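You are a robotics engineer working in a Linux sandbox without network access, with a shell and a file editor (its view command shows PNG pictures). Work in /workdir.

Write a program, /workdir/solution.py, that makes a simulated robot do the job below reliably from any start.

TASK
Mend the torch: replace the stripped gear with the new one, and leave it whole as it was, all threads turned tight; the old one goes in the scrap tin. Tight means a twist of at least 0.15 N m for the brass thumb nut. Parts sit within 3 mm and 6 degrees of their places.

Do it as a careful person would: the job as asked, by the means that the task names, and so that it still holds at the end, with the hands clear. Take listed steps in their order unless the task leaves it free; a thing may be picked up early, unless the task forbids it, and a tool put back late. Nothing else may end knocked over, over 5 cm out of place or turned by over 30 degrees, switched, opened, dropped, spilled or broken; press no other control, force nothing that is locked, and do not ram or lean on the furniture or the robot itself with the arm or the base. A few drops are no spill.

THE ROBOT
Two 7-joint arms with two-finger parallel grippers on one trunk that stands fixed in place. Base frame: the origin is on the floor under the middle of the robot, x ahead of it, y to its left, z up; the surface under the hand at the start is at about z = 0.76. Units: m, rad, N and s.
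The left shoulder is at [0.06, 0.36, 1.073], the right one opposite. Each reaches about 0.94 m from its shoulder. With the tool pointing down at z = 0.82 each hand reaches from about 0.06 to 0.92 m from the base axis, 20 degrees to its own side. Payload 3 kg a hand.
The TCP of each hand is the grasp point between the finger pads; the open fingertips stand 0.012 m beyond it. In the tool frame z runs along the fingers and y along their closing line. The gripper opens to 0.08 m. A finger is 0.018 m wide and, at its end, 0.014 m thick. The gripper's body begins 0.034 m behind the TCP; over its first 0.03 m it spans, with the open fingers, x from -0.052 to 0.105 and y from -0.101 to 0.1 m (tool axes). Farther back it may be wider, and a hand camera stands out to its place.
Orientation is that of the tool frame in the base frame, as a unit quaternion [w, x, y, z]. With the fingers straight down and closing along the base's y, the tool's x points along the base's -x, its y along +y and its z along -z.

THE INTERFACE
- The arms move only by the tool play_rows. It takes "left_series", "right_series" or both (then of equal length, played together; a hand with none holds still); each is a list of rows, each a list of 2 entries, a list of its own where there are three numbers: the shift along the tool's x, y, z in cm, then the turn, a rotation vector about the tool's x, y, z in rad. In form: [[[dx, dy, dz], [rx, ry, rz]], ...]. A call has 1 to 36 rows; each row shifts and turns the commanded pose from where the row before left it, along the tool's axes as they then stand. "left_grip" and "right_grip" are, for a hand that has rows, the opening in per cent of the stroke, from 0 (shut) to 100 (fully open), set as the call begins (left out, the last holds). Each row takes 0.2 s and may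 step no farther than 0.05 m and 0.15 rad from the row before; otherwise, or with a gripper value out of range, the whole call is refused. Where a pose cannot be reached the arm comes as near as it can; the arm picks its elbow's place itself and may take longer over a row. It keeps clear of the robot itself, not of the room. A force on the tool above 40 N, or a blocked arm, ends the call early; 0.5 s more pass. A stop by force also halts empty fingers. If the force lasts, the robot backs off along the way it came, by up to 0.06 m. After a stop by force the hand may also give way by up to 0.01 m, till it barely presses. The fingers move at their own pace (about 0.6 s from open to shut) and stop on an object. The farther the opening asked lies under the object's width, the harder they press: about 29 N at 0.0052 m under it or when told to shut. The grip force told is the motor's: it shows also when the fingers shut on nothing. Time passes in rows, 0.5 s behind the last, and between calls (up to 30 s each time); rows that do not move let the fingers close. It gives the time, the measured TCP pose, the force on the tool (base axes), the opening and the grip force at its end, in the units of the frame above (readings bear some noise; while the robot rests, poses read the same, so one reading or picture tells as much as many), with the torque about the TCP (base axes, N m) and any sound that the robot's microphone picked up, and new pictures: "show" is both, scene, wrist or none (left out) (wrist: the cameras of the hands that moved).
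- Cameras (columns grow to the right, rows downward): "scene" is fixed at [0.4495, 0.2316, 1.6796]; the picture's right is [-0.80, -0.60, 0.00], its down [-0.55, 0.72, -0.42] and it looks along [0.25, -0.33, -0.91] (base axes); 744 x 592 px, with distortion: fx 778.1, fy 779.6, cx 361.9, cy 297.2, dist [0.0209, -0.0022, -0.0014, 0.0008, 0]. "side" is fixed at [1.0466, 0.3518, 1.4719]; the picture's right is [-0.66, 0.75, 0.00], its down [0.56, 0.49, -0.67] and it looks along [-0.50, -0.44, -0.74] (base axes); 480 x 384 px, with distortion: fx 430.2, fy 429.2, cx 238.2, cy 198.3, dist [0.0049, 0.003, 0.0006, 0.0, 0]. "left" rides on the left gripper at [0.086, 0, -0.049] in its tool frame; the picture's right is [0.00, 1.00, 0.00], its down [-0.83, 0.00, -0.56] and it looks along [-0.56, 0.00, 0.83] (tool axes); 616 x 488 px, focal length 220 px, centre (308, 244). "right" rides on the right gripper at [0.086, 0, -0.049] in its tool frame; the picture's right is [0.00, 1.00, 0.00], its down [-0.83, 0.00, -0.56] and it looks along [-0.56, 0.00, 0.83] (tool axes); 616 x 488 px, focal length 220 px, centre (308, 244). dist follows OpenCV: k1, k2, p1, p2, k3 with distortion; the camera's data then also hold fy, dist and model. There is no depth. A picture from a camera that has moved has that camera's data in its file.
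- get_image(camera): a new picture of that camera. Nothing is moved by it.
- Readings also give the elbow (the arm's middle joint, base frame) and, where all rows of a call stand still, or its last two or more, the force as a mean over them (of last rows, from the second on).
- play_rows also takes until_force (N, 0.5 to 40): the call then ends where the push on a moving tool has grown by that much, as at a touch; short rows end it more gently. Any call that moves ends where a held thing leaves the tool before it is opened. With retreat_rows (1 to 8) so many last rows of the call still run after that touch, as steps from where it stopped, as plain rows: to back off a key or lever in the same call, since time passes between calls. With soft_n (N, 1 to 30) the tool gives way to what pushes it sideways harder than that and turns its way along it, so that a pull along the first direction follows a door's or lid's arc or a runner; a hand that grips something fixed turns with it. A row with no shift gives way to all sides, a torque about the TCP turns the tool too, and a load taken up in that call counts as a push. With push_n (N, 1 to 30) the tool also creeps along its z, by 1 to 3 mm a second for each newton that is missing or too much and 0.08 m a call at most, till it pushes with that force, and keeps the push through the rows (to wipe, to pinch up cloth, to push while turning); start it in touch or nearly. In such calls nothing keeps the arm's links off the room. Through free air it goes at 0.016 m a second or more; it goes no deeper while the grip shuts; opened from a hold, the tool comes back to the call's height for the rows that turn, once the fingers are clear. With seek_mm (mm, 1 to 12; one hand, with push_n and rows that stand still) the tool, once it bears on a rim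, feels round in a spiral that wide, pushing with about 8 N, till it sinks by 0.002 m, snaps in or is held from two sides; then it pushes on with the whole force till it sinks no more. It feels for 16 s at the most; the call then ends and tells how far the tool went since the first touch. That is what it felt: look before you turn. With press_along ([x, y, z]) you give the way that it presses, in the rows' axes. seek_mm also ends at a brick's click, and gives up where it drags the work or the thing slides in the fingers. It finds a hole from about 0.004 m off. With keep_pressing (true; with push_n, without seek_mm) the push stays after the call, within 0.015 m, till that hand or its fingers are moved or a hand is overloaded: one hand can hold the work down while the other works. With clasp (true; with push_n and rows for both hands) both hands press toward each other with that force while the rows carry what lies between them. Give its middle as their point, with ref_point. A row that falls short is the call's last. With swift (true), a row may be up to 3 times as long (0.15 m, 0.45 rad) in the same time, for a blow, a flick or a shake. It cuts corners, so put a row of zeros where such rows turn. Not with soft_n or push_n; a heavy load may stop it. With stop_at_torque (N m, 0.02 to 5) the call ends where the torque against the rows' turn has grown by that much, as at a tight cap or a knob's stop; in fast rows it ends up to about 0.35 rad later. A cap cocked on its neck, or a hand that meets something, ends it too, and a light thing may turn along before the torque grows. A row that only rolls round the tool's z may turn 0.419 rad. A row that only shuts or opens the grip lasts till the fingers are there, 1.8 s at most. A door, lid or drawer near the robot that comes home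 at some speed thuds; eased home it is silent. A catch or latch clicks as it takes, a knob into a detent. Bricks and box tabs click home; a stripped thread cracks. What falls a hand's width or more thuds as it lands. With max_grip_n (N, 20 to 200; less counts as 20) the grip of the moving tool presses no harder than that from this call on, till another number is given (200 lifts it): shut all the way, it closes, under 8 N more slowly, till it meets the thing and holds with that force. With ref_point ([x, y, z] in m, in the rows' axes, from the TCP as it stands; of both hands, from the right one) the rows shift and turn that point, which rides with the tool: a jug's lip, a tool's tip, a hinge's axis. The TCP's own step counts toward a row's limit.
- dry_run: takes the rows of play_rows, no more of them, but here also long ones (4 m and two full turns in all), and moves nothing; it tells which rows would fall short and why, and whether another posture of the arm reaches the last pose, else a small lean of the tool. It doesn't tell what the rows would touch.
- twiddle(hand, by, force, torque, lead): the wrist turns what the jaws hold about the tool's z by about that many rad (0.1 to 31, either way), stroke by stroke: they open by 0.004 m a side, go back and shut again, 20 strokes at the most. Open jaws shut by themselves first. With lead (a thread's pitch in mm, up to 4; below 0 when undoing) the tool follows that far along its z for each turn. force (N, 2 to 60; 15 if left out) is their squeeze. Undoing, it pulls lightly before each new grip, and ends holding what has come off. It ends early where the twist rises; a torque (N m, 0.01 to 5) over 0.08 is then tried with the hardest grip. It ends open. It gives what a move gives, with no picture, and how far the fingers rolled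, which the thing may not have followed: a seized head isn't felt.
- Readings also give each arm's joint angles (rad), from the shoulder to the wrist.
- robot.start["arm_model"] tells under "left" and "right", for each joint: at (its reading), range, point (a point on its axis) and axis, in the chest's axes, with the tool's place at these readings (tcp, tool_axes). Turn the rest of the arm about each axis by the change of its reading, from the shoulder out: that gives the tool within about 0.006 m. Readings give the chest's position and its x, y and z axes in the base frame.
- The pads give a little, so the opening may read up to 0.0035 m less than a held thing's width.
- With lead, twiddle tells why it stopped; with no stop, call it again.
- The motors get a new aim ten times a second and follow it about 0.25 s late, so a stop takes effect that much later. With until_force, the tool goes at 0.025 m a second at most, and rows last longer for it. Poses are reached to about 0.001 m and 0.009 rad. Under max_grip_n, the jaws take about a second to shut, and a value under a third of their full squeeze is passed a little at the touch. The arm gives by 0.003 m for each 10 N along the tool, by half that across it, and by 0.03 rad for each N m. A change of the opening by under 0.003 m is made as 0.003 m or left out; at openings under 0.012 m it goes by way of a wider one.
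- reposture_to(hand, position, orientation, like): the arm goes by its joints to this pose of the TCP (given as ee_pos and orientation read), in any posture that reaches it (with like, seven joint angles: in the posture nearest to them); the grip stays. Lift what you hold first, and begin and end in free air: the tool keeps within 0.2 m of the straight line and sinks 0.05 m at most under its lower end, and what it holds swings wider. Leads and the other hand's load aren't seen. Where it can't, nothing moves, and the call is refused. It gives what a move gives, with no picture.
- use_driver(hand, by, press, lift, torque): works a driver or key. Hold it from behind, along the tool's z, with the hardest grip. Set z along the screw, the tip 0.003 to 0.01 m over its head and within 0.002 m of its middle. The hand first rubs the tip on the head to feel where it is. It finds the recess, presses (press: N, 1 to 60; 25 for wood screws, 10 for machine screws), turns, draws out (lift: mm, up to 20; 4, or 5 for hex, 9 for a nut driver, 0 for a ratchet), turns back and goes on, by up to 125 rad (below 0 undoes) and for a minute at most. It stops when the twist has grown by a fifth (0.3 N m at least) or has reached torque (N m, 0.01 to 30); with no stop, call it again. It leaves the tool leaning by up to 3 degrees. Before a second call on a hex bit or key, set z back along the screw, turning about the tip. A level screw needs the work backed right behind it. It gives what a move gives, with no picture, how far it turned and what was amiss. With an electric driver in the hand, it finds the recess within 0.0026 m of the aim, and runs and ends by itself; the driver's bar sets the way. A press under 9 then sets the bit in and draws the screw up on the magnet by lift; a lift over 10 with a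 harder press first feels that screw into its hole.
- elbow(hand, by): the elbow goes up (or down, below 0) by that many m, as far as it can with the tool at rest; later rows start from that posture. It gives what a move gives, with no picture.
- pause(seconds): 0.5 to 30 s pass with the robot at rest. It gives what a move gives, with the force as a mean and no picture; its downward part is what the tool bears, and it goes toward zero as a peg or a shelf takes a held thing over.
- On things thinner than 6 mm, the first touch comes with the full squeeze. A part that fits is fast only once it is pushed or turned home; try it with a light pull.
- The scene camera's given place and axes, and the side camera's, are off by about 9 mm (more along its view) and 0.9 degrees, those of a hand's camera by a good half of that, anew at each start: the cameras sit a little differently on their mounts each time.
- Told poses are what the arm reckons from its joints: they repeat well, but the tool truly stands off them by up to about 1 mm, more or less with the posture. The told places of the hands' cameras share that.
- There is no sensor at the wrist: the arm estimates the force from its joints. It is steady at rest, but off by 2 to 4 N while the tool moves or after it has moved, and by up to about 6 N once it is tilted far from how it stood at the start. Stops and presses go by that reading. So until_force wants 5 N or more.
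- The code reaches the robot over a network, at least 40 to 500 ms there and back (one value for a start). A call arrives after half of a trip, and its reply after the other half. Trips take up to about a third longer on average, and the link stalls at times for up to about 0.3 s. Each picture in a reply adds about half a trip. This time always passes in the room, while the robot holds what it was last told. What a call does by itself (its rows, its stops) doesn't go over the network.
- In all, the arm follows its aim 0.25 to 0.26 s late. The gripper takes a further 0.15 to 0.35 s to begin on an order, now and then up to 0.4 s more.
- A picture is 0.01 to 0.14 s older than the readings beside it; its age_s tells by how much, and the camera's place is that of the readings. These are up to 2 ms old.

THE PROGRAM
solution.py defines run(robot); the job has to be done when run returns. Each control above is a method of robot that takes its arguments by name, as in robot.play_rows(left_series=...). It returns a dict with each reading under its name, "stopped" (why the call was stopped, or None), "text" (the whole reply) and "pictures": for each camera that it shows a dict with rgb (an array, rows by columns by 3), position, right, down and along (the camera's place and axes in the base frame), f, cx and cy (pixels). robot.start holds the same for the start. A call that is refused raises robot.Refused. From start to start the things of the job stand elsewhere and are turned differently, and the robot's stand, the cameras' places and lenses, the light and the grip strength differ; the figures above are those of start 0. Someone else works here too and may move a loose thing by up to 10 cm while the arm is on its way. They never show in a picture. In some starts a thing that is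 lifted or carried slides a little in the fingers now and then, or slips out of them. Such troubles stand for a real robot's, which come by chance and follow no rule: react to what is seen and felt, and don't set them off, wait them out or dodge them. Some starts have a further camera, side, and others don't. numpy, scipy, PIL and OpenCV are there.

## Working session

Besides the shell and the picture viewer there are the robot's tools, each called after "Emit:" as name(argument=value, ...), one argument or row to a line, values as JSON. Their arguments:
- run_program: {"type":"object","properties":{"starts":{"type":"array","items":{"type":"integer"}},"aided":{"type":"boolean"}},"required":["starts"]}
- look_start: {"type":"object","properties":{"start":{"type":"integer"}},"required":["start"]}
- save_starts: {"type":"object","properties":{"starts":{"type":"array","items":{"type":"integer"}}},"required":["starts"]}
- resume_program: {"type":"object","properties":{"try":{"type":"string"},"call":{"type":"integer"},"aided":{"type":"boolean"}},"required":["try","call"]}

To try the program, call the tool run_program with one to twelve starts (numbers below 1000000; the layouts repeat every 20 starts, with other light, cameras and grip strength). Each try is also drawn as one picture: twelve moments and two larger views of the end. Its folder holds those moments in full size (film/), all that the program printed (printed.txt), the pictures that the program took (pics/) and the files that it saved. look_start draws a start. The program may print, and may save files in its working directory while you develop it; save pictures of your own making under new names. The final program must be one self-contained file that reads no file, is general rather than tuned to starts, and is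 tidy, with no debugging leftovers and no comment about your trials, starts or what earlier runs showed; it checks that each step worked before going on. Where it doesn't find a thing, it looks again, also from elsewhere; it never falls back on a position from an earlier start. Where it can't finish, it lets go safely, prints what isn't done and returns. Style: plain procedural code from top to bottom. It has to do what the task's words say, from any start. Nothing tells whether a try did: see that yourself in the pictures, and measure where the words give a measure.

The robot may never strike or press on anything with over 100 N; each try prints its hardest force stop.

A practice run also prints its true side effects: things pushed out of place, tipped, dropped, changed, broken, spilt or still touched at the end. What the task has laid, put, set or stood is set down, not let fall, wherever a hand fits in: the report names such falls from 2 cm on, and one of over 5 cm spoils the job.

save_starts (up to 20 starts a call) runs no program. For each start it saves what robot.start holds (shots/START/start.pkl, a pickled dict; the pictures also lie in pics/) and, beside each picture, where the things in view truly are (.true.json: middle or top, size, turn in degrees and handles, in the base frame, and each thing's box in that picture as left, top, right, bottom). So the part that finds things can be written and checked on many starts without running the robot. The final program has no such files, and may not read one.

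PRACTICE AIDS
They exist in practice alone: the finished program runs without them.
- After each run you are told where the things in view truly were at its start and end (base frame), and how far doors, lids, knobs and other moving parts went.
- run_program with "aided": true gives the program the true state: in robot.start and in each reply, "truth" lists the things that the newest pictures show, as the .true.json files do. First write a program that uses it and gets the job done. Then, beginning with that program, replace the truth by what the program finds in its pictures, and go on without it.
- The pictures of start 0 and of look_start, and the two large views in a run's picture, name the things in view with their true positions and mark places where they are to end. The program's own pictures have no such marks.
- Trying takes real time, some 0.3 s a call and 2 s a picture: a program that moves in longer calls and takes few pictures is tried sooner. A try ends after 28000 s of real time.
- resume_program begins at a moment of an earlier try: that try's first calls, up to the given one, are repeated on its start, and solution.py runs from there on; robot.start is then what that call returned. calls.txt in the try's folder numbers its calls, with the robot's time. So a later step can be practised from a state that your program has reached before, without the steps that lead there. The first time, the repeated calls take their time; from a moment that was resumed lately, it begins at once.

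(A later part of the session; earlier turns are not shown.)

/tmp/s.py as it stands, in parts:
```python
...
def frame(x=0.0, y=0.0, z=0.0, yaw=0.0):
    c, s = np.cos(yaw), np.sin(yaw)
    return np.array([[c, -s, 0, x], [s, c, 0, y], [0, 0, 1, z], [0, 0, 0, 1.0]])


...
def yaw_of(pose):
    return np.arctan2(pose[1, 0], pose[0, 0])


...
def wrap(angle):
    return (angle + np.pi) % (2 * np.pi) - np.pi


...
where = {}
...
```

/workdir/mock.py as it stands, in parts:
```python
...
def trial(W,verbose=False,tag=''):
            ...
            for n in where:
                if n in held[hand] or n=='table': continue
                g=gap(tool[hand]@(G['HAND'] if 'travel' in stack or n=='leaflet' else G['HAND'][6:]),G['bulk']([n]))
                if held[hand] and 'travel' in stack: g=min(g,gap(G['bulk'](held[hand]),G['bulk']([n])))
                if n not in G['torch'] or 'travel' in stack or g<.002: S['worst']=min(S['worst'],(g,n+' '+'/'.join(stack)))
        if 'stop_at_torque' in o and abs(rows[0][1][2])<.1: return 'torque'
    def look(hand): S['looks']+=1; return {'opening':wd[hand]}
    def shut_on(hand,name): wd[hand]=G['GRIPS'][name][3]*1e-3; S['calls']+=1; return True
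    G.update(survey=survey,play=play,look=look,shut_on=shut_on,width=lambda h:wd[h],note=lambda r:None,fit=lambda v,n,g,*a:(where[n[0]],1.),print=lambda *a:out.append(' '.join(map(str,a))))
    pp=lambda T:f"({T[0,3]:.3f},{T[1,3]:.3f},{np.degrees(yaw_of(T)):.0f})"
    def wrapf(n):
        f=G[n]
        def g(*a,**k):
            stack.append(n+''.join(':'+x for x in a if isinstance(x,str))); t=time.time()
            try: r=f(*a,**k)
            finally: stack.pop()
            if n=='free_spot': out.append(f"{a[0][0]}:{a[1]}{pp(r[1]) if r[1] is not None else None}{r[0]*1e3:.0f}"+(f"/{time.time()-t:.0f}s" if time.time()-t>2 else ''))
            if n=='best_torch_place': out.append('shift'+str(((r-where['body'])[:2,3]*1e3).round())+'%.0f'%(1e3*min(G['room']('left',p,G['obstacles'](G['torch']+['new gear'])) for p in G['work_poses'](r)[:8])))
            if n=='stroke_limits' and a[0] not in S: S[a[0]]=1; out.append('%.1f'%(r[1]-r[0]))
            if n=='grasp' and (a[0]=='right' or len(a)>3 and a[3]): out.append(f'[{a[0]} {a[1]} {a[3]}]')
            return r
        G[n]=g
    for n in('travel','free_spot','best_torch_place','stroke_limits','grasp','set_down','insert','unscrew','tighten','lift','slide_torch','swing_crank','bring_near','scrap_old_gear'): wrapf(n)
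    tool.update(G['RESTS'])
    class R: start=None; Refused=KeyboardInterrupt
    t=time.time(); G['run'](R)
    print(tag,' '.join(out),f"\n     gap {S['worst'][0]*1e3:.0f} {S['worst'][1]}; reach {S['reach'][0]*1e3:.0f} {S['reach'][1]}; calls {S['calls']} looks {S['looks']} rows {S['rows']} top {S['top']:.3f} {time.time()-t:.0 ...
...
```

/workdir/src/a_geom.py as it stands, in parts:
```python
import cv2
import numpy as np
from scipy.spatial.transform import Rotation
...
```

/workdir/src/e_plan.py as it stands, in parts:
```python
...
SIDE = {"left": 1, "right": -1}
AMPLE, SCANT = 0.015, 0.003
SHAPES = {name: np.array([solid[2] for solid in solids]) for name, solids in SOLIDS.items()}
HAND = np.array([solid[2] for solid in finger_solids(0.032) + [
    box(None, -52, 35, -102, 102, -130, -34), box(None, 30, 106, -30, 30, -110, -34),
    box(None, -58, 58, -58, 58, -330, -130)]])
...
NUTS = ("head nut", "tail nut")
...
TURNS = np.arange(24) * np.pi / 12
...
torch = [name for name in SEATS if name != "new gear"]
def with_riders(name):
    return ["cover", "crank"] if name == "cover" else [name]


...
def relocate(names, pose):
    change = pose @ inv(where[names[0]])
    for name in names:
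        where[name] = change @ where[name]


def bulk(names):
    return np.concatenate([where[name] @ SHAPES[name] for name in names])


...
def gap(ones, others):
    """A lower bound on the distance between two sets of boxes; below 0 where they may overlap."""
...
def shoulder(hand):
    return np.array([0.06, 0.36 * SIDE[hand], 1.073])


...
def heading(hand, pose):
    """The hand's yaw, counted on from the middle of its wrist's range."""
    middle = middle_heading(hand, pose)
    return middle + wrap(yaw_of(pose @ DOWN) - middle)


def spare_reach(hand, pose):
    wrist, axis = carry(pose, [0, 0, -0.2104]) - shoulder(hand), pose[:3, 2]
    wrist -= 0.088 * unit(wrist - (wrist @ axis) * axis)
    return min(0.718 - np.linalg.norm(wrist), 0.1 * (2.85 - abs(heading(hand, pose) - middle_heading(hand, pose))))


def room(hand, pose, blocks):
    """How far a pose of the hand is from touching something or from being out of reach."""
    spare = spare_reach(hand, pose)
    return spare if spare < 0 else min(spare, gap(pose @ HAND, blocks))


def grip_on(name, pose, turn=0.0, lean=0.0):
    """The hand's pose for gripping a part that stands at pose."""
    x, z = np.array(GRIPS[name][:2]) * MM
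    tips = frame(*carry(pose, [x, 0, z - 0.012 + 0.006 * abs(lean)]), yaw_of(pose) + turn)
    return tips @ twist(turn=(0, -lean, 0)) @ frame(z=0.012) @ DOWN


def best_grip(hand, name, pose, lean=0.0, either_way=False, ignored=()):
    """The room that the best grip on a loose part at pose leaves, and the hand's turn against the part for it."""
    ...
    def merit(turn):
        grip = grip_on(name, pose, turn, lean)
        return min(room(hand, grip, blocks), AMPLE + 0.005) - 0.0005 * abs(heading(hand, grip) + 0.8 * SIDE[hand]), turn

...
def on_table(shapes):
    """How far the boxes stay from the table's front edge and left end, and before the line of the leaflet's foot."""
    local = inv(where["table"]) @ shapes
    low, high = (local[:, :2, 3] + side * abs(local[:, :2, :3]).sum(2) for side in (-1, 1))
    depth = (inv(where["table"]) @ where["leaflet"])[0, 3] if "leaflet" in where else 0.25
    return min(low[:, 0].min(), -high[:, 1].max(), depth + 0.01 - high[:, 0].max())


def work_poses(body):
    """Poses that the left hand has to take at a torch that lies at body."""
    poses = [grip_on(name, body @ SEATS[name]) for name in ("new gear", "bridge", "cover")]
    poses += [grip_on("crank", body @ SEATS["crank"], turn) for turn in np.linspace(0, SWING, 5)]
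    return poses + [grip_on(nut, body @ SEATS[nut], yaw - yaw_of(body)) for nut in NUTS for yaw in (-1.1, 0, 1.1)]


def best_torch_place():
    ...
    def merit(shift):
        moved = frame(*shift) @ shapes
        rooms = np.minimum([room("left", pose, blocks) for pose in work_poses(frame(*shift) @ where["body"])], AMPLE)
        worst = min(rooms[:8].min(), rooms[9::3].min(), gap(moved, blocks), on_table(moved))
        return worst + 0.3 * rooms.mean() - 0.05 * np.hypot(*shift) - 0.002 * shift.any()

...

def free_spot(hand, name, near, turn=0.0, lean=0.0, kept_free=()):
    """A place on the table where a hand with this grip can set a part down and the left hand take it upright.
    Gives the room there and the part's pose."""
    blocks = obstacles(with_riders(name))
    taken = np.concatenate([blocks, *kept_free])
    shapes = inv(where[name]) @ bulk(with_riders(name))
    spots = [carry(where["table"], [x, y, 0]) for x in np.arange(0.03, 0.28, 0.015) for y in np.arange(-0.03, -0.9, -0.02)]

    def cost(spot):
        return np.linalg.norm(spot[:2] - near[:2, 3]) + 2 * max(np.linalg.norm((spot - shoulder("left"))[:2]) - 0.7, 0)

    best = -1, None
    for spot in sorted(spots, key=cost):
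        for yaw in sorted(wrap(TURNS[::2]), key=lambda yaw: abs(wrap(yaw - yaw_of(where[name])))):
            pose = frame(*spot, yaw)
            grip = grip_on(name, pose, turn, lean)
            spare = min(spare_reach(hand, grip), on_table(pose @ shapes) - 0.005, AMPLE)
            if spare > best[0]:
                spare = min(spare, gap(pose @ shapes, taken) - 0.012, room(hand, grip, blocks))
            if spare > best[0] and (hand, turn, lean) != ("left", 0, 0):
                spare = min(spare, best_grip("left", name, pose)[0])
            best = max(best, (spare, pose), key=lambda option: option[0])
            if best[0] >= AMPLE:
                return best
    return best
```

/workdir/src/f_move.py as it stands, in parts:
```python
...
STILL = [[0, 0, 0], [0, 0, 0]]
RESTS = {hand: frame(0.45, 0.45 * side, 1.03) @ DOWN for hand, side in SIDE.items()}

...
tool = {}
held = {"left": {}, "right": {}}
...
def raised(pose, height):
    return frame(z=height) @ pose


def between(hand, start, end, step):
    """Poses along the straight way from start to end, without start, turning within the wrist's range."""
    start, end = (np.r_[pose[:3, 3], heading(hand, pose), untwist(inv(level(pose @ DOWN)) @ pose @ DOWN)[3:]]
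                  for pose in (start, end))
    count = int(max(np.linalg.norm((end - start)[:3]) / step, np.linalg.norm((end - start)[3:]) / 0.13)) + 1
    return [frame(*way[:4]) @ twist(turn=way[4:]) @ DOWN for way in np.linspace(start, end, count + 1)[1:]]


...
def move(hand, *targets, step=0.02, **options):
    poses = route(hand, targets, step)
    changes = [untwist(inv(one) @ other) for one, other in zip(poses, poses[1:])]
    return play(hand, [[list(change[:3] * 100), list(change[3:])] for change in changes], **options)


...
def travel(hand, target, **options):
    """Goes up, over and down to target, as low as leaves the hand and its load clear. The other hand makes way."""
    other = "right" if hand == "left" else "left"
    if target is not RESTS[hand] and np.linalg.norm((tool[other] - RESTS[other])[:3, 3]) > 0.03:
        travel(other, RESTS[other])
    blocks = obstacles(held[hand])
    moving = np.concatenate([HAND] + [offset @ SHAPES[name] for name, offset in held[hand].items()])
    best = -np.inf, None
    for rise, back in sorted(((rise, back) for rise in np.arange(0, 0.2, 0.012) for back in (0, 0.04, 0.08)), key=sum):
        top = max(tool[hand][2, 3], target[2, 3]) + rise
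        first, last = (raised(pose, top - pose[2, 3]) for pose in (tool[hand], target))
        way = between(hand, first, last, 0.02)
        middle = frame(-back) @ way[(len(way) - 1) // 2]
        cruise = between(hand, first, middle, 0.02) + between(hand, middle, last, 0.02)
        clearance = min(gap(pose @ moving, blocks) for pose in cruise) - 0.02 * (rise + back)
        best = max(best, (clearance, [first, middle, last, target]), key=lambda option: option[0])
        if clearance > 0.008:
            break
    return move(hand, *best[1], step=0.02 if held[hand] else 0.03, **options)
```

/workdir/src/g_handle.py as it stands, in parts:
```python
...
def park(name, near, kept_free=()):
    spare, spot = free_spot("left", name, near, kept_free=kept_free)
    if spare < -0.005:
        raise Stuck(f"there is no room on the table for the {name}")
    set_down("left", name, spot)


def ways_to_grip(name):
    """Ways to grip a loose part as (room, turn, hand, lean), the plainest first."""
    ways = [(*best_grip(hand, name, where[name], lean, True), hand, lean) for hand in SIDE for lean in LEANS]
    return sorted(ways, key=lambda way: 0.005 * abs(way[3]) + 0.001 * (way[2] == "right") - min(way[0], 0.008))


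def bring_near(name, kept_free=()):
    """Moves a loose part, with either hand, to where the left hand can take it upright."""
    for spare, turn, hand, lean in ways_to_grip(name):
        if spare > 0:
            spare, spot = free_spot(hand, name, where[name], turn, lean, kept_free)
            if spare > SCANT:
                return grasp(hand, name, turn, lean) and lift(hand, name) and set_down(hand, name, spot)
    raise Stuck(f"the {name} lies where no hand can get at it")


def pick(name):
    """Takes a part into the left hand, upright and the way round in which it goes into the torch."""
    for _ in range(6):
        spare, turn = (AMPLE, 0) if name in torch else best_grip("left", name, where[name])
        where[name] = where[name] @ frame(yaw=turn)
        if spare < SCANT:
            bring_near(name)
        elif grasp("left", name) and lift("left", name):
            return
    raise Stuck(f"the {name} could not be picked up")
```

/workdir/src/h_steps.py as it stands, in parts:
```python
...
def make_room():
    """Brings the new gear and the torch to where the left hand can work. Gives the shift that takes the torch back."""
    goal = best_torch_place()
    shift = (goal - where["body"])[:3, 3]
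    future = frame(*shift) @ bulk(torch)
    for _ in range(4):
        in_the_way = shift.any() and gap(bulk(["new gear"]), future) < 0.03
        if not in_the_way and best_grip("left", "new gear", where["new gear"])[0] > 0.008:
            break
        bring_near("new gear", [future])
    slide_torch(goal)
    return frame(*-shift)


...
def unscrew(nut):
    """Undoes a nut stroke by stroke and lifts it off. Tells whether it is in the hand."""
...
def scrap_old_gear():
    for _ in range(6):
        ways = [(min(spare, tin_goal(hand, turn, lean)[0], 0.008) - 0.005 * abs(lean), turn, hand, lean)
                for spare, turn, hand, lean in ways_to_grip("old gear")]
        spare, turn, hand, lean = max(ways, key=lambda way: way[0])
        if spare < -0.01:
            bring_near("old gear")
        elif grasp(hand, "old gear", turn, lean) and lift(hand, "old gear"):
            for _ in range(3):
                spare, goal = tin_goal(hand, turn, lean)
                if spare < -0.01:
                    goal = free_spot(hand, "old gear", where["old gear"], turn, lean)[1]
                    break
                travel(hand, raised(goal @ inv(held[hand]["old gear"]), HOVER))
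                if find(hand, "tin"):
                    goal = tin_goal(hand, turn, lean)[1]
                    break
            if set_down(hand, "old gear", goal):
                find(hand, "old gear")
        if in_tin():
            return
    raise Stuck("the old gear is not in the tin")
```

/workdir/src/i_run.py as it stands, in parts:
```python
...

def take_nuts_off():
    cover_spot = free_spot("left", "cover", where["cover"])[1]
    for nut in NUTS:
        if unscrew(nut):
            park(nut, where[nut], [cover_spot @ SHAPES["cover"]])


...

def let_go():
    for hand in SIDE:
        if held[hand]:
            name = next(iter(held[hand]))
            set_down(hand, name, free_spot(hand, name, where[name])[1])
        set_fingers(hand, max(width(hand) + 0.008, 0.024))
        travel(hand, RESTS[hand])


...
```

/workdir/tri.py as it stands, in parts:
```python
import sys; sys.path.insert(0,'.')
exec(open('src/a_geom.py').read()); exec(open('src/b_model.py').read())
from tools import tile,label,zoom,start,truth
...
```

```bash
cd /workdir; python3 - <<'E'
p='src/e_plan.py'; s=open(p).read()
a=s.index('    def cost(spot):')
s=s[:a]+'''    def distance(spot):
        stretch = np.linalg.norm((spot - shoulder("left"))[:2])
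        return np.linalg.norm(spot[:2] - near[:2, 3]) + 0.7 * max(stretch - 0.7, 0)

    checks = [lambda pose: min(spare_reach(hand, grip_on(name, pose, turn, lean)), on_table(pose @ shapes) - 0.005),
              lambda pose: gap(pose @ shapes, taken) - 0.01,
              lambda pose: room(hand, grip_on(name, pose, turn, lean), blocks),
              lambda pose: AMPLE if (hand, turn, lean) == ("left", 0, 0) else best_grip("left", name, pose)[0]]
    least, best = np.inf, None
    for spot in sorted(spots, key=distance):
        for yaw in TURNS[::2]:
            pose, spare = frame(*spot, yaw), AMPLE
            cost = distance(spot) + 0.02 * abs(wrap(yaw - yaw_of(where[name])))
            for check in checks:
                if cost + shortfall(spare) < least:
                    spare = min(spare, check(pose))
            if cost + shortfall(spare) < least:
                least, best = cost + shortfall(spare), (spare, pose)
    return best
'''
s=s.replace('''def free_spot(''','''def shortfall(spare):
    """The detour that it is worth to get ample room instead."""
    return 4000 * (AMPLE - spare) ** 2


def free_spot(''')
open(p,'w').write(s)
p='src/g_handle.py'; s=open(p).read()
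s=s.replace("def bring_near(name, kept_free=()):","def bring_near(name, near, kept_free=()):").replace("free_spot(hand, name, where[name], turn, lean, kept_free)","free_spot(hand, name, near, turn, lean, kept_free)").replace("            bring_near(name)\n","            bring_near(name, where[name])\n")
open(p,'w').write(s)
p='src/h_steps.py'; s=open(p).read()
s=s.replace('bring_near("new gear", [future])','bring_near("new gear", where["new gear"], [future])').replace('bring_near("old gear")','bring_near("old gear", where["tin"])')
open(p,'w').write(s)
E
export OMP_NUM_THREADS=1; (python3 mock.py 0 1 2 3 4 5 6 7 8 9 > /tmp/m1 2>&1 & python3 mock.py 10 11 12 13 14 15 16 17 18 19 > /tmp/m2 2>&1; wait); cat /tmp/m1 /tmp/m2 | sed 's/l://g; s/0\.\([0-9][0-9][0-9]\)/\1/g'
```

```text
0 shift[-14.   0.]18 cover(718,257,-60)15 4.6 head nut(628,257,60)15 2.4 tail nut(612,-143,0)12 cover(718,257,-60)15 bridge(642,-083,30)10 old gear(628,377,-90)15/3s [left old gear 0.3] Done. 
     gap 4 crank grasp:left:cover; reach 16 unscrew:tail nut; calls 396 looks 107 rows 2079 top 092 11s
1 shift[-28.   7.]35 r:new gear(728,-049,-90)15 [right new gear 0.3] cover(805,331,180)15 4.6 head nut(760,411,60)15 4.6 tail nut(820,411,0)15 cover(805,331,180)15 bridge(714,131,180)4 old gear(715,451,-90)7 bridge(728,-029,180)10 [left bridge -0.3] old gear(728,-049,30)15 [right old gear -0.7] Done. 
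     gap 2 body ; reach -111 scrap_old_gear/traveright; calls 358 looks 106 rows 2339 top 116 10s
2 shift[0. 0.]36 new gear(669,019,30)13 cover(640,380,-120)15 4.6 head nut(594,-000,60)15 4.6 tail nut(579,-060,60)15 cover(640,380,-120)15 bridge(594,-120,-90)14 old gear(609,-200,-120)15 Done. 
     gap 4 leaflet bring_near:new gear/grasp:left:new gear; reach 17 set_down:left:old gear; calls 311 looks 90 rows 1979 top 116 7s
3 shift[0. 0.]22 new gear(594,-021,-90)15 cover(639,419,-90)15 4.6 head nut(564,359,90)12 4.6 tail nut(579,-081,60)14 cover(639,419,-90)15 bridge(699,019,0)12 old gear(594,-141,-90)14 Not done: the cover does not sit in its place 
     gap 4 crank grasp:left:cover; reach 30 set_down:left:tail nut/traveleft; calls 227 looks 78 rows 1411 top 097 9s
4 shift[-28.   0.]15 new gear(624,-132,-90)15 [left new gear -0.3] cover(640,328,180)7 4.6 head nut(565,249,90)12 4.6 tail nut(564,-151,0)12 cover(640,328,180)7 bridge(594,-212,-60)15 old gear(699,-092,0)9 Not done: the new gear does not sit in its place 
     gap 2 body grasp:left:new gear; reach 18 set_down:left:old gear; calls 206 looks 64 rows 1274 top 108 10s
5 shift[-21.   0.]19 cover(643,368,-60)15 4.6 head nut(688,448,0)15 1.5 tail nut(655,-092,60)15 cover(643,368,-60)15 bridge(581,048,0)15 old gear(595,-112,-60)13 Not done: the new gear does not sit in its place 
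     gap 2 body grasp:left:new gear; reach 35 grasp:left:cover/traveleft; calls 292 looks 80 rows 1210 top 092 8s
6 shift[0. 0.]48 cover(704,068,180)11 4.6 head nut(630,428,90)15 4.6 tail nut(718,-012,30)13 cover(749,108,-120)-5/2s bridge(705,448,-90)15 old gear(703,-072,-90)14 cover(704,068,180)11 [left cover -0.5] Done. 
     gap -5 crank bring_near:cover/grasp:left:cover; reach 5 traveleft; calls 311 looks 90 rows 1888 top 092 11s
7 shift[0. 0.]17 cover(654,497,180)9 4.6 head nut(579,417,-30)12 4.6 tail nut(579,037,60)14 cover(654,497,180)9 bridge(579,337,0)10 old gear(654,017,-90)15 Not done: the new gear does not sit in its place 
     gap 6 leaflet unscrew:head nut; reach 28 set_down:left:cover/traveleft; calls 190 looks 59 rows 1158 top 092 9s
8 shift[0. 0.]18 cover(706,496,180)9 4.6 head nut(646,136,60)15 4.6 tail nut(706,116,90)12 cover(706,496,180)9 bridge(631,256,0)15 old gear(646,-084,-90)15 [right old gear 0] Done. 
     gap 4 crank grasp:left:cover; reach 12 grasp:left:tail nut/traveleft; calls 303 looks 87 rows 1889 top 099 7s
9 shift[-14.   0.]20 new gear(679,-022,150)15 [left new gear 0.3] cover(754,398,-90)15 4.6 head nut(679,338,90)15 4.6 tail nut(679,-102,60)15 cover(754,398,-90)15 bridge(679,138,180)8 old gear(664,058,0)7/2s Not done: the new gear does not sit in its place 
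     gap 2 body grasp:left:new gear; reach 28 set_down:left:tail nut; calls 206 looks 64 rows 1249 top 092 8s
10 shift[0. 0.]23 new gear(653,068,150)15 [left new gear -0.5] cover(653,428,0)15 4.6 head nut(578,148,30)14 0.9 tail nut(578,068,30)15 cover(653,428,0)15 bridge(653,-012,-60)15 old gear(593,-092,-60)15 Done. 
     gap 4 crank grasp:left:cover; reach -4 traveleft; calls 641 looks 156 rows 2076 top 092 11s
11 shift[-14.   0.]19 new gear(638,-032,-120)15 [left new gear -0.7] cover(668,348,-60)15 4.6 head nut(578,028,30)15 1.4 tail nut(578,-052,30)14 cover(668,348,-60)15 bridge(593,-112,-60)15 old gear(623,-172,-60)13 Not done: the bridge does not sit in its place 
     gap 3 leaflet unscrew:tail nut; reach 26 set_down:left:old gear; calls 323 looks 91 rows 1349 top 092 10s
12 shift[0. 0.]38 new gear(629,-051,150)9 [left new gear 0.3] cover(703,309,180)15 4.6 head nut(613,229,-30)8 4.6 tail nut(614,-171,0)12 cover(703,309,180)15 bridge(734,-031,0)11 old gear(613,149,0)7/2s [left old gear 0.3] Done. 
     gap 3 tin bring_near:new gear/grasp:left:new gear; reach 13 bring_near:new gear/grasp:left:new gear/traveleft; calls 311 looks 90 rows 1933 top 092 12s
13 shift[0. 0.]47 cover(655,370,-150)15 4.6 head nut(594,-030,60)14 4.6 tail nut(579,-090,120)15 cover(655,370,-150)15 bridge(714,109,0)10 old gear(684,010,0)12 Not done: the cover does not sit in its place 
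     gap 4 crank grasp:left:cover; reach 18 grasp:left:cover/traveleft; calls 218 looks 75 rows 1339 top 104 9s
14 shift[0. 0.]55 new gear(720,040,-30)14 cover(795,460,-30)14 4.6 head nut(810,540,90)12 4.6 tail nut(795,080,90)12 cover(795,460,-30)14 bridge(735,-040,-90)15 old gear(720,100,-90)6 [right old gear -0.5] Done. 
     gap 2 tail nut bring_near:new gear/lift:left:new gear; reach -10 bring_near:new gear/grasp:left:new gear/traveleft; calls 312 looks 90 rows 1967 top 092 11s
15 shift[-21.   0.]18 new gear(680,110,150)13 [left new gear 0.3] new gear(680,110,150)13 new gear(680,110,150)13 new gear(680,110,150)13 cover(755,350,180)15 4.6 head nut(665,210,0)12 4.6 tail nut(680,-010,60)15 cover(755,350,180)15 bridge(695,-070,-90)14 old gear(680,-130,-90)11 Not done: the new gear does not sit in its place 
     gap 2 body grasp:left:new gear; reach 11 set_down:left:old gear; calls 233 looks 73 rows 1350 top 092 8s
16 shift[-14.   0.]20 r:new gear(720,-040,120)15 [right new gear 0] cover(690,320,-90)13 4.6 head nut(765,340,-90)15 4.6 tail nut(675,-080,30)15 cover(690,320,-90)13 bridge(675,160,0)14 old gear(675,-140,-90)9 Not done: the new gear does not sit in its place 
     gap 13 leaflet unscrew:head nut; reach -9 bring_near:new gear/grasp:right:new gear/traveright; calls 207 looks 64 rows 1283 top 092 8s
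17 shift[-28.   0.]9 r:new gear(635,-092,-90)15 [right new gear 0] cover(589,388,-90)10 4.6 head nut(575,-072,120)13 4.6 tail nut(575,-132,120)15 cover(589,388,-90)10 bridge(590,-192,-90)14 old gear(560,-252,-90)7 [right old gear 0] Done. 
     gap 4 crank grasp:left:cover; reach 11 set_down:left:old gear; calls 328 looks 94 rows 2124 top 180 11s
18 shift[0. 0.]38 r:new gear(685,-110,-90)15 [right new gear 0] cover(760,270,-150)14 4.6 head nut(700,330,60)15 4.6 tail nut(745,370,60)15 cover(760,270,-150)14 bridge(685,130,0)7 old gear(685,390,-90)14 Not done: the new gear does not sit in its place 
     gap 2 body ; reach 19 grasp:left:new gear; calls 200 looks 62 rows 1275 top 096 10s
19 shift[-7.  0.]17 r:new gear(746,-020,30)15 [right new gear 0] cover(791,480,180)8 4.6 head nut(731,080,30)15 4.6 tail nut(716,-080,0)11 cover(791,480,180)8 bridge(716,260,180)6 old gear(716,140,-90)7 Not done: the cover does not sit in its place 
     gap 4 crank grasp:left:cover; reach 11 set_down:left:tail nut; calls 235 looks 80 rows 1415 top 092 10s
```

```bash
cd /workdir; python3 - <<'E'
p='src/e_plan.py'; s=open(p).read()
s=s.replace("AMPLE, SCANT = 0.015, 0.003","AMPLE, SCANT = 0.01, 0.003")
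s=s.replace("return min(0.718 - np.linalg.norm(wrist)","return min(0.714 - np.linalg.norm(wrist)")
s=s.replace("min(room(hand, grip, blocks), AMPLE + 0.005) - 0.0005 * abs(heading(hand, grip) + 0.8 * SIDE[hand]), turn","min(room(hand, grip, blocks), 2 * AMPLE) - 0.0002 * abs(heading(hand, grip) + 0.8 * SIDE[hand]), turn")
s=s.replace("for pose in work_poses(frame(*shift) @ where[\"body\"])], AMPLE)","for pose in work_poses(frame(*shift) @ where[\"body\"])], 0.014)")
s=s.replace("gap(moved, blocks), on_table(moved))","gap(moved, blocks), on_table(moved) + 0.025)")
s=s.replace("on_table(pose @ shapes) - 0.005)","on_table(pose @ shapes) - 0.01)").replace("gap(pose @ shapes, taken) - 0.01,","gap(pose @ shapes, taken) - 0.005,")
s=s.replace("return 4000 * (AMPLE - spare) ** 2","return 6000 * (AMPLE - spare) ** 2")
open(p,'w').write(s)
p='src/f_move.py'; s=open(p).read()
a=s.index("    best = -np.inf, None\n    for rise")
s=s[:a]+'''    best = -np.inf, None
    for rise, back, part in DETOURS:
        top = max(tool[hand][2, 3], target[2, 3]) + rise
        first, last = (raised(pose, top - pose[2, 3]) for pose in (tool[hand], target))
        way = [first] + between(hand, first, last, 0.02)
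        middle = way[round(part * (len(way) - 1))].copy()
        middle[:3, 3] = (first + last)[:3, 3] / 2 - [back, 0, 0]
        cruise = between(hand, first, middle, 0.02) + between(hand, middle, last, 0.02)
        clearance = min(min(gap(pose @ moving, blocks), spare_reach(hand, pose) + 0.012) for pose in cruise)
        best = max(best, (clearance - 0.02 * (rise + back), [first, middle, last]), key=lambda option: option[0])
        if best[0] > 0.007:
            break
    return move(hand, *best[1], target, step=0.02 if held[hand] else 0.03, **options)
'''
s=s.replace('''RESTS = {''','''# Ways round an obstacle: how much higher, how much nearer to the robot, and what part of the turn is made by halfway.
DETOURS = sorted(product(np.arange(0, 0.2, 0.012), (0, 0.04, 0.08), (0.5, 0, 1)), key=lambda way: way[0] + way[1])
RESTS = {''')
open(p,'w').write(s)
p='src/a_geom.py'; s=open(p).read()
s=s.replace("import cv2\n","from itertools import product\n\nimport cv2\n",1)
open(p,'w').write(s)
p='src/h_steps.py'; s=open(p).read()
s=s.replace('gap(bulk(["new gear"]), future) < 0.03','gap(bulk(["new gear"]), future) < 0.02').replace('where["new gear"])[0] > 0.008','where["new gear"])[0] > SCANT')
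open(p,'w').write(s)
p='src/g_handle.py'; s=open(p).read()
s=s.replace("min(way[0], 0.008))","min(way[0], 0.005))")
open(p,'w').write(s)
p='src/i_run.py'; s=open(p).read()
a=s.index("def take_nuts_off"); b=s.index("def let_go")
s=s[:a]+'''def room_needed(name):
    """The space that the hand will need at the torch and at the other parts while this one lies on the table."""
    poses = work_poses(where["body"])[:2]
    for part in {"new gear", "bridge"} - {name, *torch}:
        poses.append(grip_on(part, where[part], best_grip("left", part, where[part])[1]))
    return [pose @ HAND for pose in poses]


def later_spots():
    """The space that the cover, the bridge and the old gear will take up on the table."""
    now, parts = dict(where), list(torch)
    for nut in NUTS:
        relocate([nut], frame(z=-10))
    for name, near in (("cover", "body"), ("bridge", "body"), ("old gear", "tin")):
        relocate(with_riders(name), free_spot("left", name, where[near], kept_free=room_needed(name))[1])
        torch.remove(name)
    taken = bulk(["cover", "crank", "bridge", "old gear"])
    where.update(now)
    torch[:] = parts
    return taken


def take_nuts_off():
    taken = later_spots()
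    for nut in NUTS:
        if unscrew(nut):
            park(nut, where[nut], [taken])


def take_out(name, near):
    pick(name)
    park(name, near, room_needed(name))


'''+s[b:]
open(p,'w').write(s)
s=open('mock.py').read()
s=s.replace("fit=lambda v,n,g,*a:(where[n[0]],1.)","fit=lambda v,n,g,*a:(where['body']@G['SEATS'][n[0]] if n[0] in G['torch'] and n[0]!='crank' else where[n[0]],1.)")
open('mock.py','w').write(s)
E
cat > mockall.sh <<'E'
export OMP_NUM_THREADS=1; (python3 mock.py 0 1 2 3 4 5 6 7 8 9 > /tmp/m1 2>&1 & python3 mock.py 10 11 12 13 14 15 16 17 18 19 > /tmp/m2 2>&1; wait); cat /tmp/m1 /tmp/m2 | sed 's/l://g; s/0\.\([0-9][0-9][0-9]\)/\1/g; s/ nut//g; s/ gear//g; s/grasp:left://g'
E
sed -i "s/if n=='free_spot':/if n=='free_spot' and 'later_spots' not in stack:/; s/'scrap_old_gear'): wrapf/'scrap_old_gear','later_spots'): wrapf/" mock.py; bash mockall.sh
```

```text
0 shift[-21.   0.]25 4.6 head(703,297,60)10 4.6 tail(748,277,0)10 cover(703,217,-30)10 bridge(627,-083,0)10 old(627,-143,-90)5 [right old 0] Done. 
     gap 4 crank cover; reach 18 unscrew:tail; calls 318 looks 91 rows 2025 top 111 10s
1 shift[-28.  14.]33 r:new(728,-049,-90)10 [right new 0.3] 4.6 head(745,471,90)7 4.6 tail(713,-089,-90)4 cover(805,331,180)10 bridge(760,411,-90)10 old(835,431,-90)10/2s old(728,-049,0)10 [right old -0.7] Done. 
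     gap 4 crank cover; reach -87 scrap_old_gear/traveright; calls 337 looks 97 rows 2247 top 114 21s
2 shift[0. 0.]36 4.6 head(580,380,60)8 4.6 tail(579,-020,60)10 cover(640,360,-120)8 bridge(624,020,-120)10 old(609,-080,-150)10 Done. 
     gap 2 body ; reach 26 traveleft; calls 302 looks 87 rows 1851 top 092 10s
3 shift[0. 0.]22 4.6 head(579,359,90)10 4.6 tail(579,399,90)10/2s cover(654,419,-90)10 bridge(594,-001,-150)10 old(594,-101,-90)10 Done. 
     gap 4 crank cover; reach 0 traveleft; calls 302 looks 87 rows 1875 top 099 14s
4 shift[-28.   0.]15 new(639,-132,-90)10 [left new 0.3] 4.6 head(640,328,60)10 4.6 tail(579,-131,60)10 cover(640,248,0)2 bridge(594,-072,-90)7 old(594,-212,-90)10 [right old 0] Done. 
     gap 2 body ; reach 15 set_down:left:old; calls 327 looks 94 rows 2047 top 092 10s
5 shift[-21.   0.]19 4.6 head(703,388,0)10 1.5 tail(580,-112,30)10 cover(657,328,-60)9 bridge(581,068,0)10 old(640,-092,-60)10 [right old 0] Done. 
     gap 4 crank cover; reach 48 slide_torch/head/traveleft/traveright; calls 488 looks 125 rows 2006 top 092 10s
6 shift[0. 0.]48 4.6 head(628,048,60)10 4.6 tail(703,008,0)10 cover(705,428,180)10 bridge(689,068,-120)10 old(703,-092,-120)10 Done. 
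     gap 4 crank cover; reach 1 traveleft; calls 302 looks 87 rows 1845 top 104 11s
7 shift[0. 0.]17 4.6 head(579,417,-30)10 4.6 tail(714,117,0)8 cover(654,497,180)4 bridge(579,337,0)10 old(639,017,-120)10 Done. 
     gap 4 crank cover; reach 28 set_down:left:cover/traveleft; calls 302 looks 87 rows 1866 top 092 7s
8 shift[0. 0.]18 4.6 head(631,496,90)10 4.6 tail(691,056,60)9 cover(706,136,0)8 bridge(631,256,0)10 old(661,-084,-90)10 [right old 0] Done. 
     gap 4 crank cover; reach 45 new; calls 303 looks 87 rows 1904 top 092 7s
9 shift[-14.   0.]20 new(679,-022,180)10 4.6 head(664,278,0)6 4.6 tail(664,-142,0)7 cover(739,378,-120)9 bridge(679,118,180)10 old(694,-082,-90)10 [right old 0] Done. 
     gap 4 crank cover; reach -7 slide_torch/head/traveleft/traveright; calls 327 looks 94 rows 2012 top 092 11s
10 shift[0. 0.]23 new(668,048,150)10 [left new -0.3] 4.6 head(743,408,90)10 0.9 tail(623,088,30)9 cover(683,368,-60)8 bridge(608,148,-30)9 old(593,-112,-60)10 [right old 0] Done. 
     gap 2 body ; reach 36 unscrew:tail/tail/traveleft; calls 642 looks 156 rows 2087 top 092 11s
11 shift[-14.   0.]19 new(653,-032,-120)10 [left new -0.3] 4.6 head(578,008,60)9 1.4 tail(593,-052,30)10 cover(668,328,-60)10 bridge(593,068,-30)10 old(653,-132,-60)10 [right old 0] Done. 
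     gap 3 leaflet unscrew:tail; reach 26 set_down:left:old; calls 512 looks 131 rows 2094 top 092 10s
12 shift[0. 0.]38 new(629,-051,150)9 [left new 0.3] 4.6 head(733,369,90)6 4.6 tail(614,-131,0)7 cover(703,309,180)6 bridge(734,-031,0)10 old(629,-191,-150)3 [right old 0] Done. 
     gap 3 tin bring_near:new/new; reach 5 set_down:left:old; calls 312 looks 90 rows 1988 top 092 14s
13 shift[0. 0.]47 4.6 head(640,430,60)10 4.6 tail(594,-030,60)10 cover(655,350,180)10 bridge(699,110,0)9 old(594,-090,-90)10 Done. 
     gap 4 crank cover; reach 19 traveleft; calls 302 looks 87 rows 1878 top 092 8s
14 shift[0. 0.]55 new(765,080,-60)10 [left new -0.5] 4.6 head(735,520,90)10 4.6 tail(705,080,90)4 cover(795,440,180)10 bridge(735,020,-90)10 old(735,-040,-90)10 [right old -0.7] Done. 
     gap 4 crank cover; reach 7 set_down:left:tail; calls 312 looks 90 rows 1980 top 092 10s
15 shift[-21.   0.]18 new(680,110,150)10 4.6 head(770,350,-90)10 4.6 tail(665,050,0)7 cover(695,350,-90)10 bridge(680,190,0)10 old(710,-030,-90)10 [right old 0.3] Done. 
     gap -9 leaflet scrap_old_gear/set_down:right:old/traveright; reach 19 slide_torch/head/traveleft/traveright; calls 327 looks 94 rows 2037 top 172 10s
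16 shift[-14.   0.]20 r:new(735,-040,30)10 [right new -0.5] 4.6 head(765,360,60)8 4.6 tail(675,-040,60)10 cover(690,280,-90)9 bridge(675,120,180)10 old(690,-100,-90)10 [right old 0] Done. 
     gap 4 crank cover; reach 12 slide_torch/head/traveleft/traveright; calls 328 looks 94 rows 2091 top 092 9s
17 shift[-35.   0.]16 r:new(635,-072,-90)9 [right new 0] 4.6 head(575,-132,0)10 4.6 tail(575,-192,60)10 cover(589,388,-90)8 bridge(575,-072,0)8 old(635,-152,-90)10 [right old 0] Done. 
     gap 4 crank cover; reach 18 set_down:left:tail/traveleft; calls 328 looks 94 rows 2097 top 104 13s
18 shift[0. 0.]38 r:new(685,-090,-90)10 [right new 0] 4.6 head(685,170,-30)6 4.6 tail(715,350,60)10 cover(760,290,-120)10 bridge(685,110,0)4 old(715,410,-120)10 old(685,-110,-30)10 [right old 0] Done. 
     gap 2 body ; reach -2 traveright; calls 322 looks 93 rows 2117 top 114 11s
19 shift[-7.  0.]17 r:new(746,-020,30)10 [right new 0] 4.6 head(716,-080,0)7 4.6 tail(776,020,60)4 cover(791,480,180)3 bridge(731,120,180)9 old(731,040,-30)10 tail(761,-000,-30)8 [left tail 0.3] [left old 0.3] Done. 
     gap 4 crank cover; reach 4 set_down:left:tail; calls 335 looks 97 rows 2074 top 104 12s
```

```bash
cd /workdir && ls && wc -l src/*.py && cat mk.py dbg.py
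```

```text
D.pkl
Ls0.pkl
Ls1.pkl
Ls2.pkl
Sc.pkl
bun.py
calib.py
dbg.py
dev.py
e.py
fcal.py
fcal2.py
he14.npy
lay.py
lay2.py
layouts.pkl
m14.npy
mk.py
mock.py
mockall.sh
old_e_move.py
pics
runs
shots
show.py
solution.py
src
start0
t1.py
t2.py
t3.py
t4.py
tools.py
tri.py
v
xlib.py
xp.py
  112 src/a_geom.py
   60 src/b_model.py
  132 src/c_vision.py
  134 src/d_find.py
  171 src/e_plan.py
  116 src/f_move.py
  160 src/g_handle.py
  237 src/h_steps.py
   70 src/i_run.py
 1192 total
"""mk.py [final] [stop=N] [ck=path] [extra=file]"""
import sys,glob,base64
o=dict(a.split('=') if '=' in a else (a,1) for a in sys.argv[1:])
s=''.join(open(f).read() for f in sorted(glob.glob('/workdir/src/*.py')))
if 'final' not in o:
    if 'extra' in o: s+='\n'+open(o['extra']).read()
    steps=('survey','make_room','swing_crank','take_nuts_off','take_out','mount_part','screw_on','scrap_old_gear','slide_torch')
    s+=f"\n_STOP={o.get('stop',0)}\n_STEPS={steps!r}\n_CK={base64.b64encode(open(o['ck'],'rb').read()) if 'ck' in o else None!r}\n"+open('/workdir/dbg.py').read()
open('/workdir/solution.py','w').write(s)

# ================= dev only
import pickle as _pk, time as _time, sys as _sys, base64 as _b64
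np.set_printoptions(precision=1,suppress=True,linewidth=220)
_D={'calls':0,'fits':[],'depth':0,'t0':_time.time(),'log':open('log.txt','w'),'truth':None,'quiet':0}
def _log(*a):
    print('  '*_D['depth']+' '.join(str(x) for x in a),file=_D['log'],flush=True)
def _pp(T): return f"({T[0,3]*1e3:.1f} {T[1,3]*1e3:.1f} {T[2,3]*1e3:.1f} y{np.degrees(yaw_of(T)):.1f})"
def _short(x):
    if isinstance(x,np.ndarray): return _pp(x) if x.shape==(4,4) else (str(x*1e3) if x.size<8 else 'arr')
    if isinstance(x,(float,np.floating)): return '%.4f'%x
    if isinstance(x,dict): return 'view'
    if isinstance(x,(list,tuple)): return '['+', '.join(_short(y) for y in x[:5])+']'
    return str(x)
_play=play
def play(hand,rows,opening=None,**o):
    _D['calls']+=(len(rows)+35)//36; s=_play(hand,rows,opening,**o); r=state['reply']
    if r.get('truth'): _D['truth']=r['truth']
    if not o.get('show') or s:
        _log(f"#{_D['calls']} [{r['clock']:.0f}] {hand[0]} n={len(rows)} {'' if opening is None else opening} {o or ''} {_pp(tool[hand]@DOWN)} F={r[hand+'_ft_force']} Tz={r[hand+'_ft_torque'][2]} w={r[hand+'_grip_width']} g={r[hand+'_grasp_force']}",'STOP: '+str(s) if s else '',[l for l in r['text'].split('\n') if 'sound' in l or 'short' in l] or '')
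    return s
_look=look
def look(hand):
    v=_look(hand); v['call']=_D['calls']; v['truth']=state['reply'].get('truth'); return v
_TN={'body':'torch body','cover':'torch cover','old gear':'stripped gear','new gear':'new gear','bridge':'bridge','tin':'scrap tin','head nut':'thumb nut','tail nut':'thumb nut'}
def _err(name,pose,tr):
    c=[o for o in tr or [] if name in _TN and _TN[name] in o['name'] and o.get('centre') and o.get('foot_top_z')]
    if not c: return ''
    p=carry(pose,[-.027 if name=='body' else 0,0,0]); o=min(c,key=lambda o:np.hypot(*(p[:2]-o['centre'][:2])))
    e=np.r_[p[:2]-o['centre'][:2],p[2]-o['foot_top_z'][0]]*1e3
    return f"err {e} {'' if name in ROUND else round(np.degrees(wrap(yaw_of(pose)-np.radians(o['yaw']))),1)} tilt {o.get('tilt')}"
_fit=fit
def fit(views,names,guess,slack,*a):
    pose,share=_fit(views,names,guess,slack,*a)
    if not _D['quiet']:
        _log(f"fit@{views[-1]['call']} {names[0]} q={share:.2f} {_pp(pose)} d={untwist(inv(guess)@pose)*1e3}",_err(names[0],pose,views[-1]['truth']))
        _D['fits'].append(dict(views=[{k:v[k] for k in ('hand','tool','opening','call','truth')} for v in views],names=list(names),guess=guess,slack=slack,a=a,where=dict(where),mount=dict(mount),pose=pose,share=share))
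    return pose,share
def _wrap(name,quiet=0,ck=0):
    f=globals()[name]
    def g(*a,**k):
        t=_time.time(); _log('>',name,*map(_short,a)); _D['depth']+=1; _D['quiet']+=quiet
        try: r=f(*a,**k)
        finally: _D['depth']-=1; _D['quiet']-=quiet
        if r is not None or ck: _log('<',name,_short(r),'%.0fs'%(_time.time()-t))
        if ck and _D['depth']==0:
            _D.setdefault('res',[]).append(r); _pk.dump(_D['fits'],open('fits.pkl','wb'))
            _pk.dump(dict(where=where,torch=torch,held=held,mount=mount,lens_offsets=lens_offsets,calls=_D['calls'],res=_D['res'],state={k:v for k,v in state.items() if k not in('robot','reply')}),open(f"ck{len(_D['res'])}.pkl",'wb'))
            print(f"ck{len(_D['res'])} {name} {a[0] if a and isinstance(a[0],str) else ''} call {_D['calls']} t={state['reply']['clock']:.0f} real={_time.time()-_D['t0']:.0f}")
            if len(_D['res'])==_STOP: raise SystemExit
        return r
    def h(*a,**k):
        if ck and _D['depth']==0 and _D.get('skip'): return _D['skip'].pop(0)
        return g(*a,**k)
    globals()[name]=h
for _n in ('search','find_furniture','calibrate'): _wrap(_n,quiet=1)
for _n in _STEPS: _wrap(_n,ck=1)
for _n in ('find','grasp','lift','set_down','park','bring_near','pick','unscrew','insert','tighten','comes_off','free_spot','best_torch_place','stroke_limits','seen_in_torch','tin_goal'): 
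    if _n in globals(): _wrap(_n)
_run=run
def run(robot):
    if _CK:
        c=_pk.loads(_b64.b64decode(_CK)); where.update(c['where']); torch[:]=c['torch']; held.update(c['held']); mount.update(c['mount']); lens_offsets.update(c['lens_offsets']); state.update(c['state'])
        _D['calls']=c['calls']; _D['res']=list(c['res']); _D['skip']=list(c['res'])
    try: _run(robot)
    except SystemExit: pass
    finally: _pk.dump(_D['fits'],open('fits.pkl','wb'))
```

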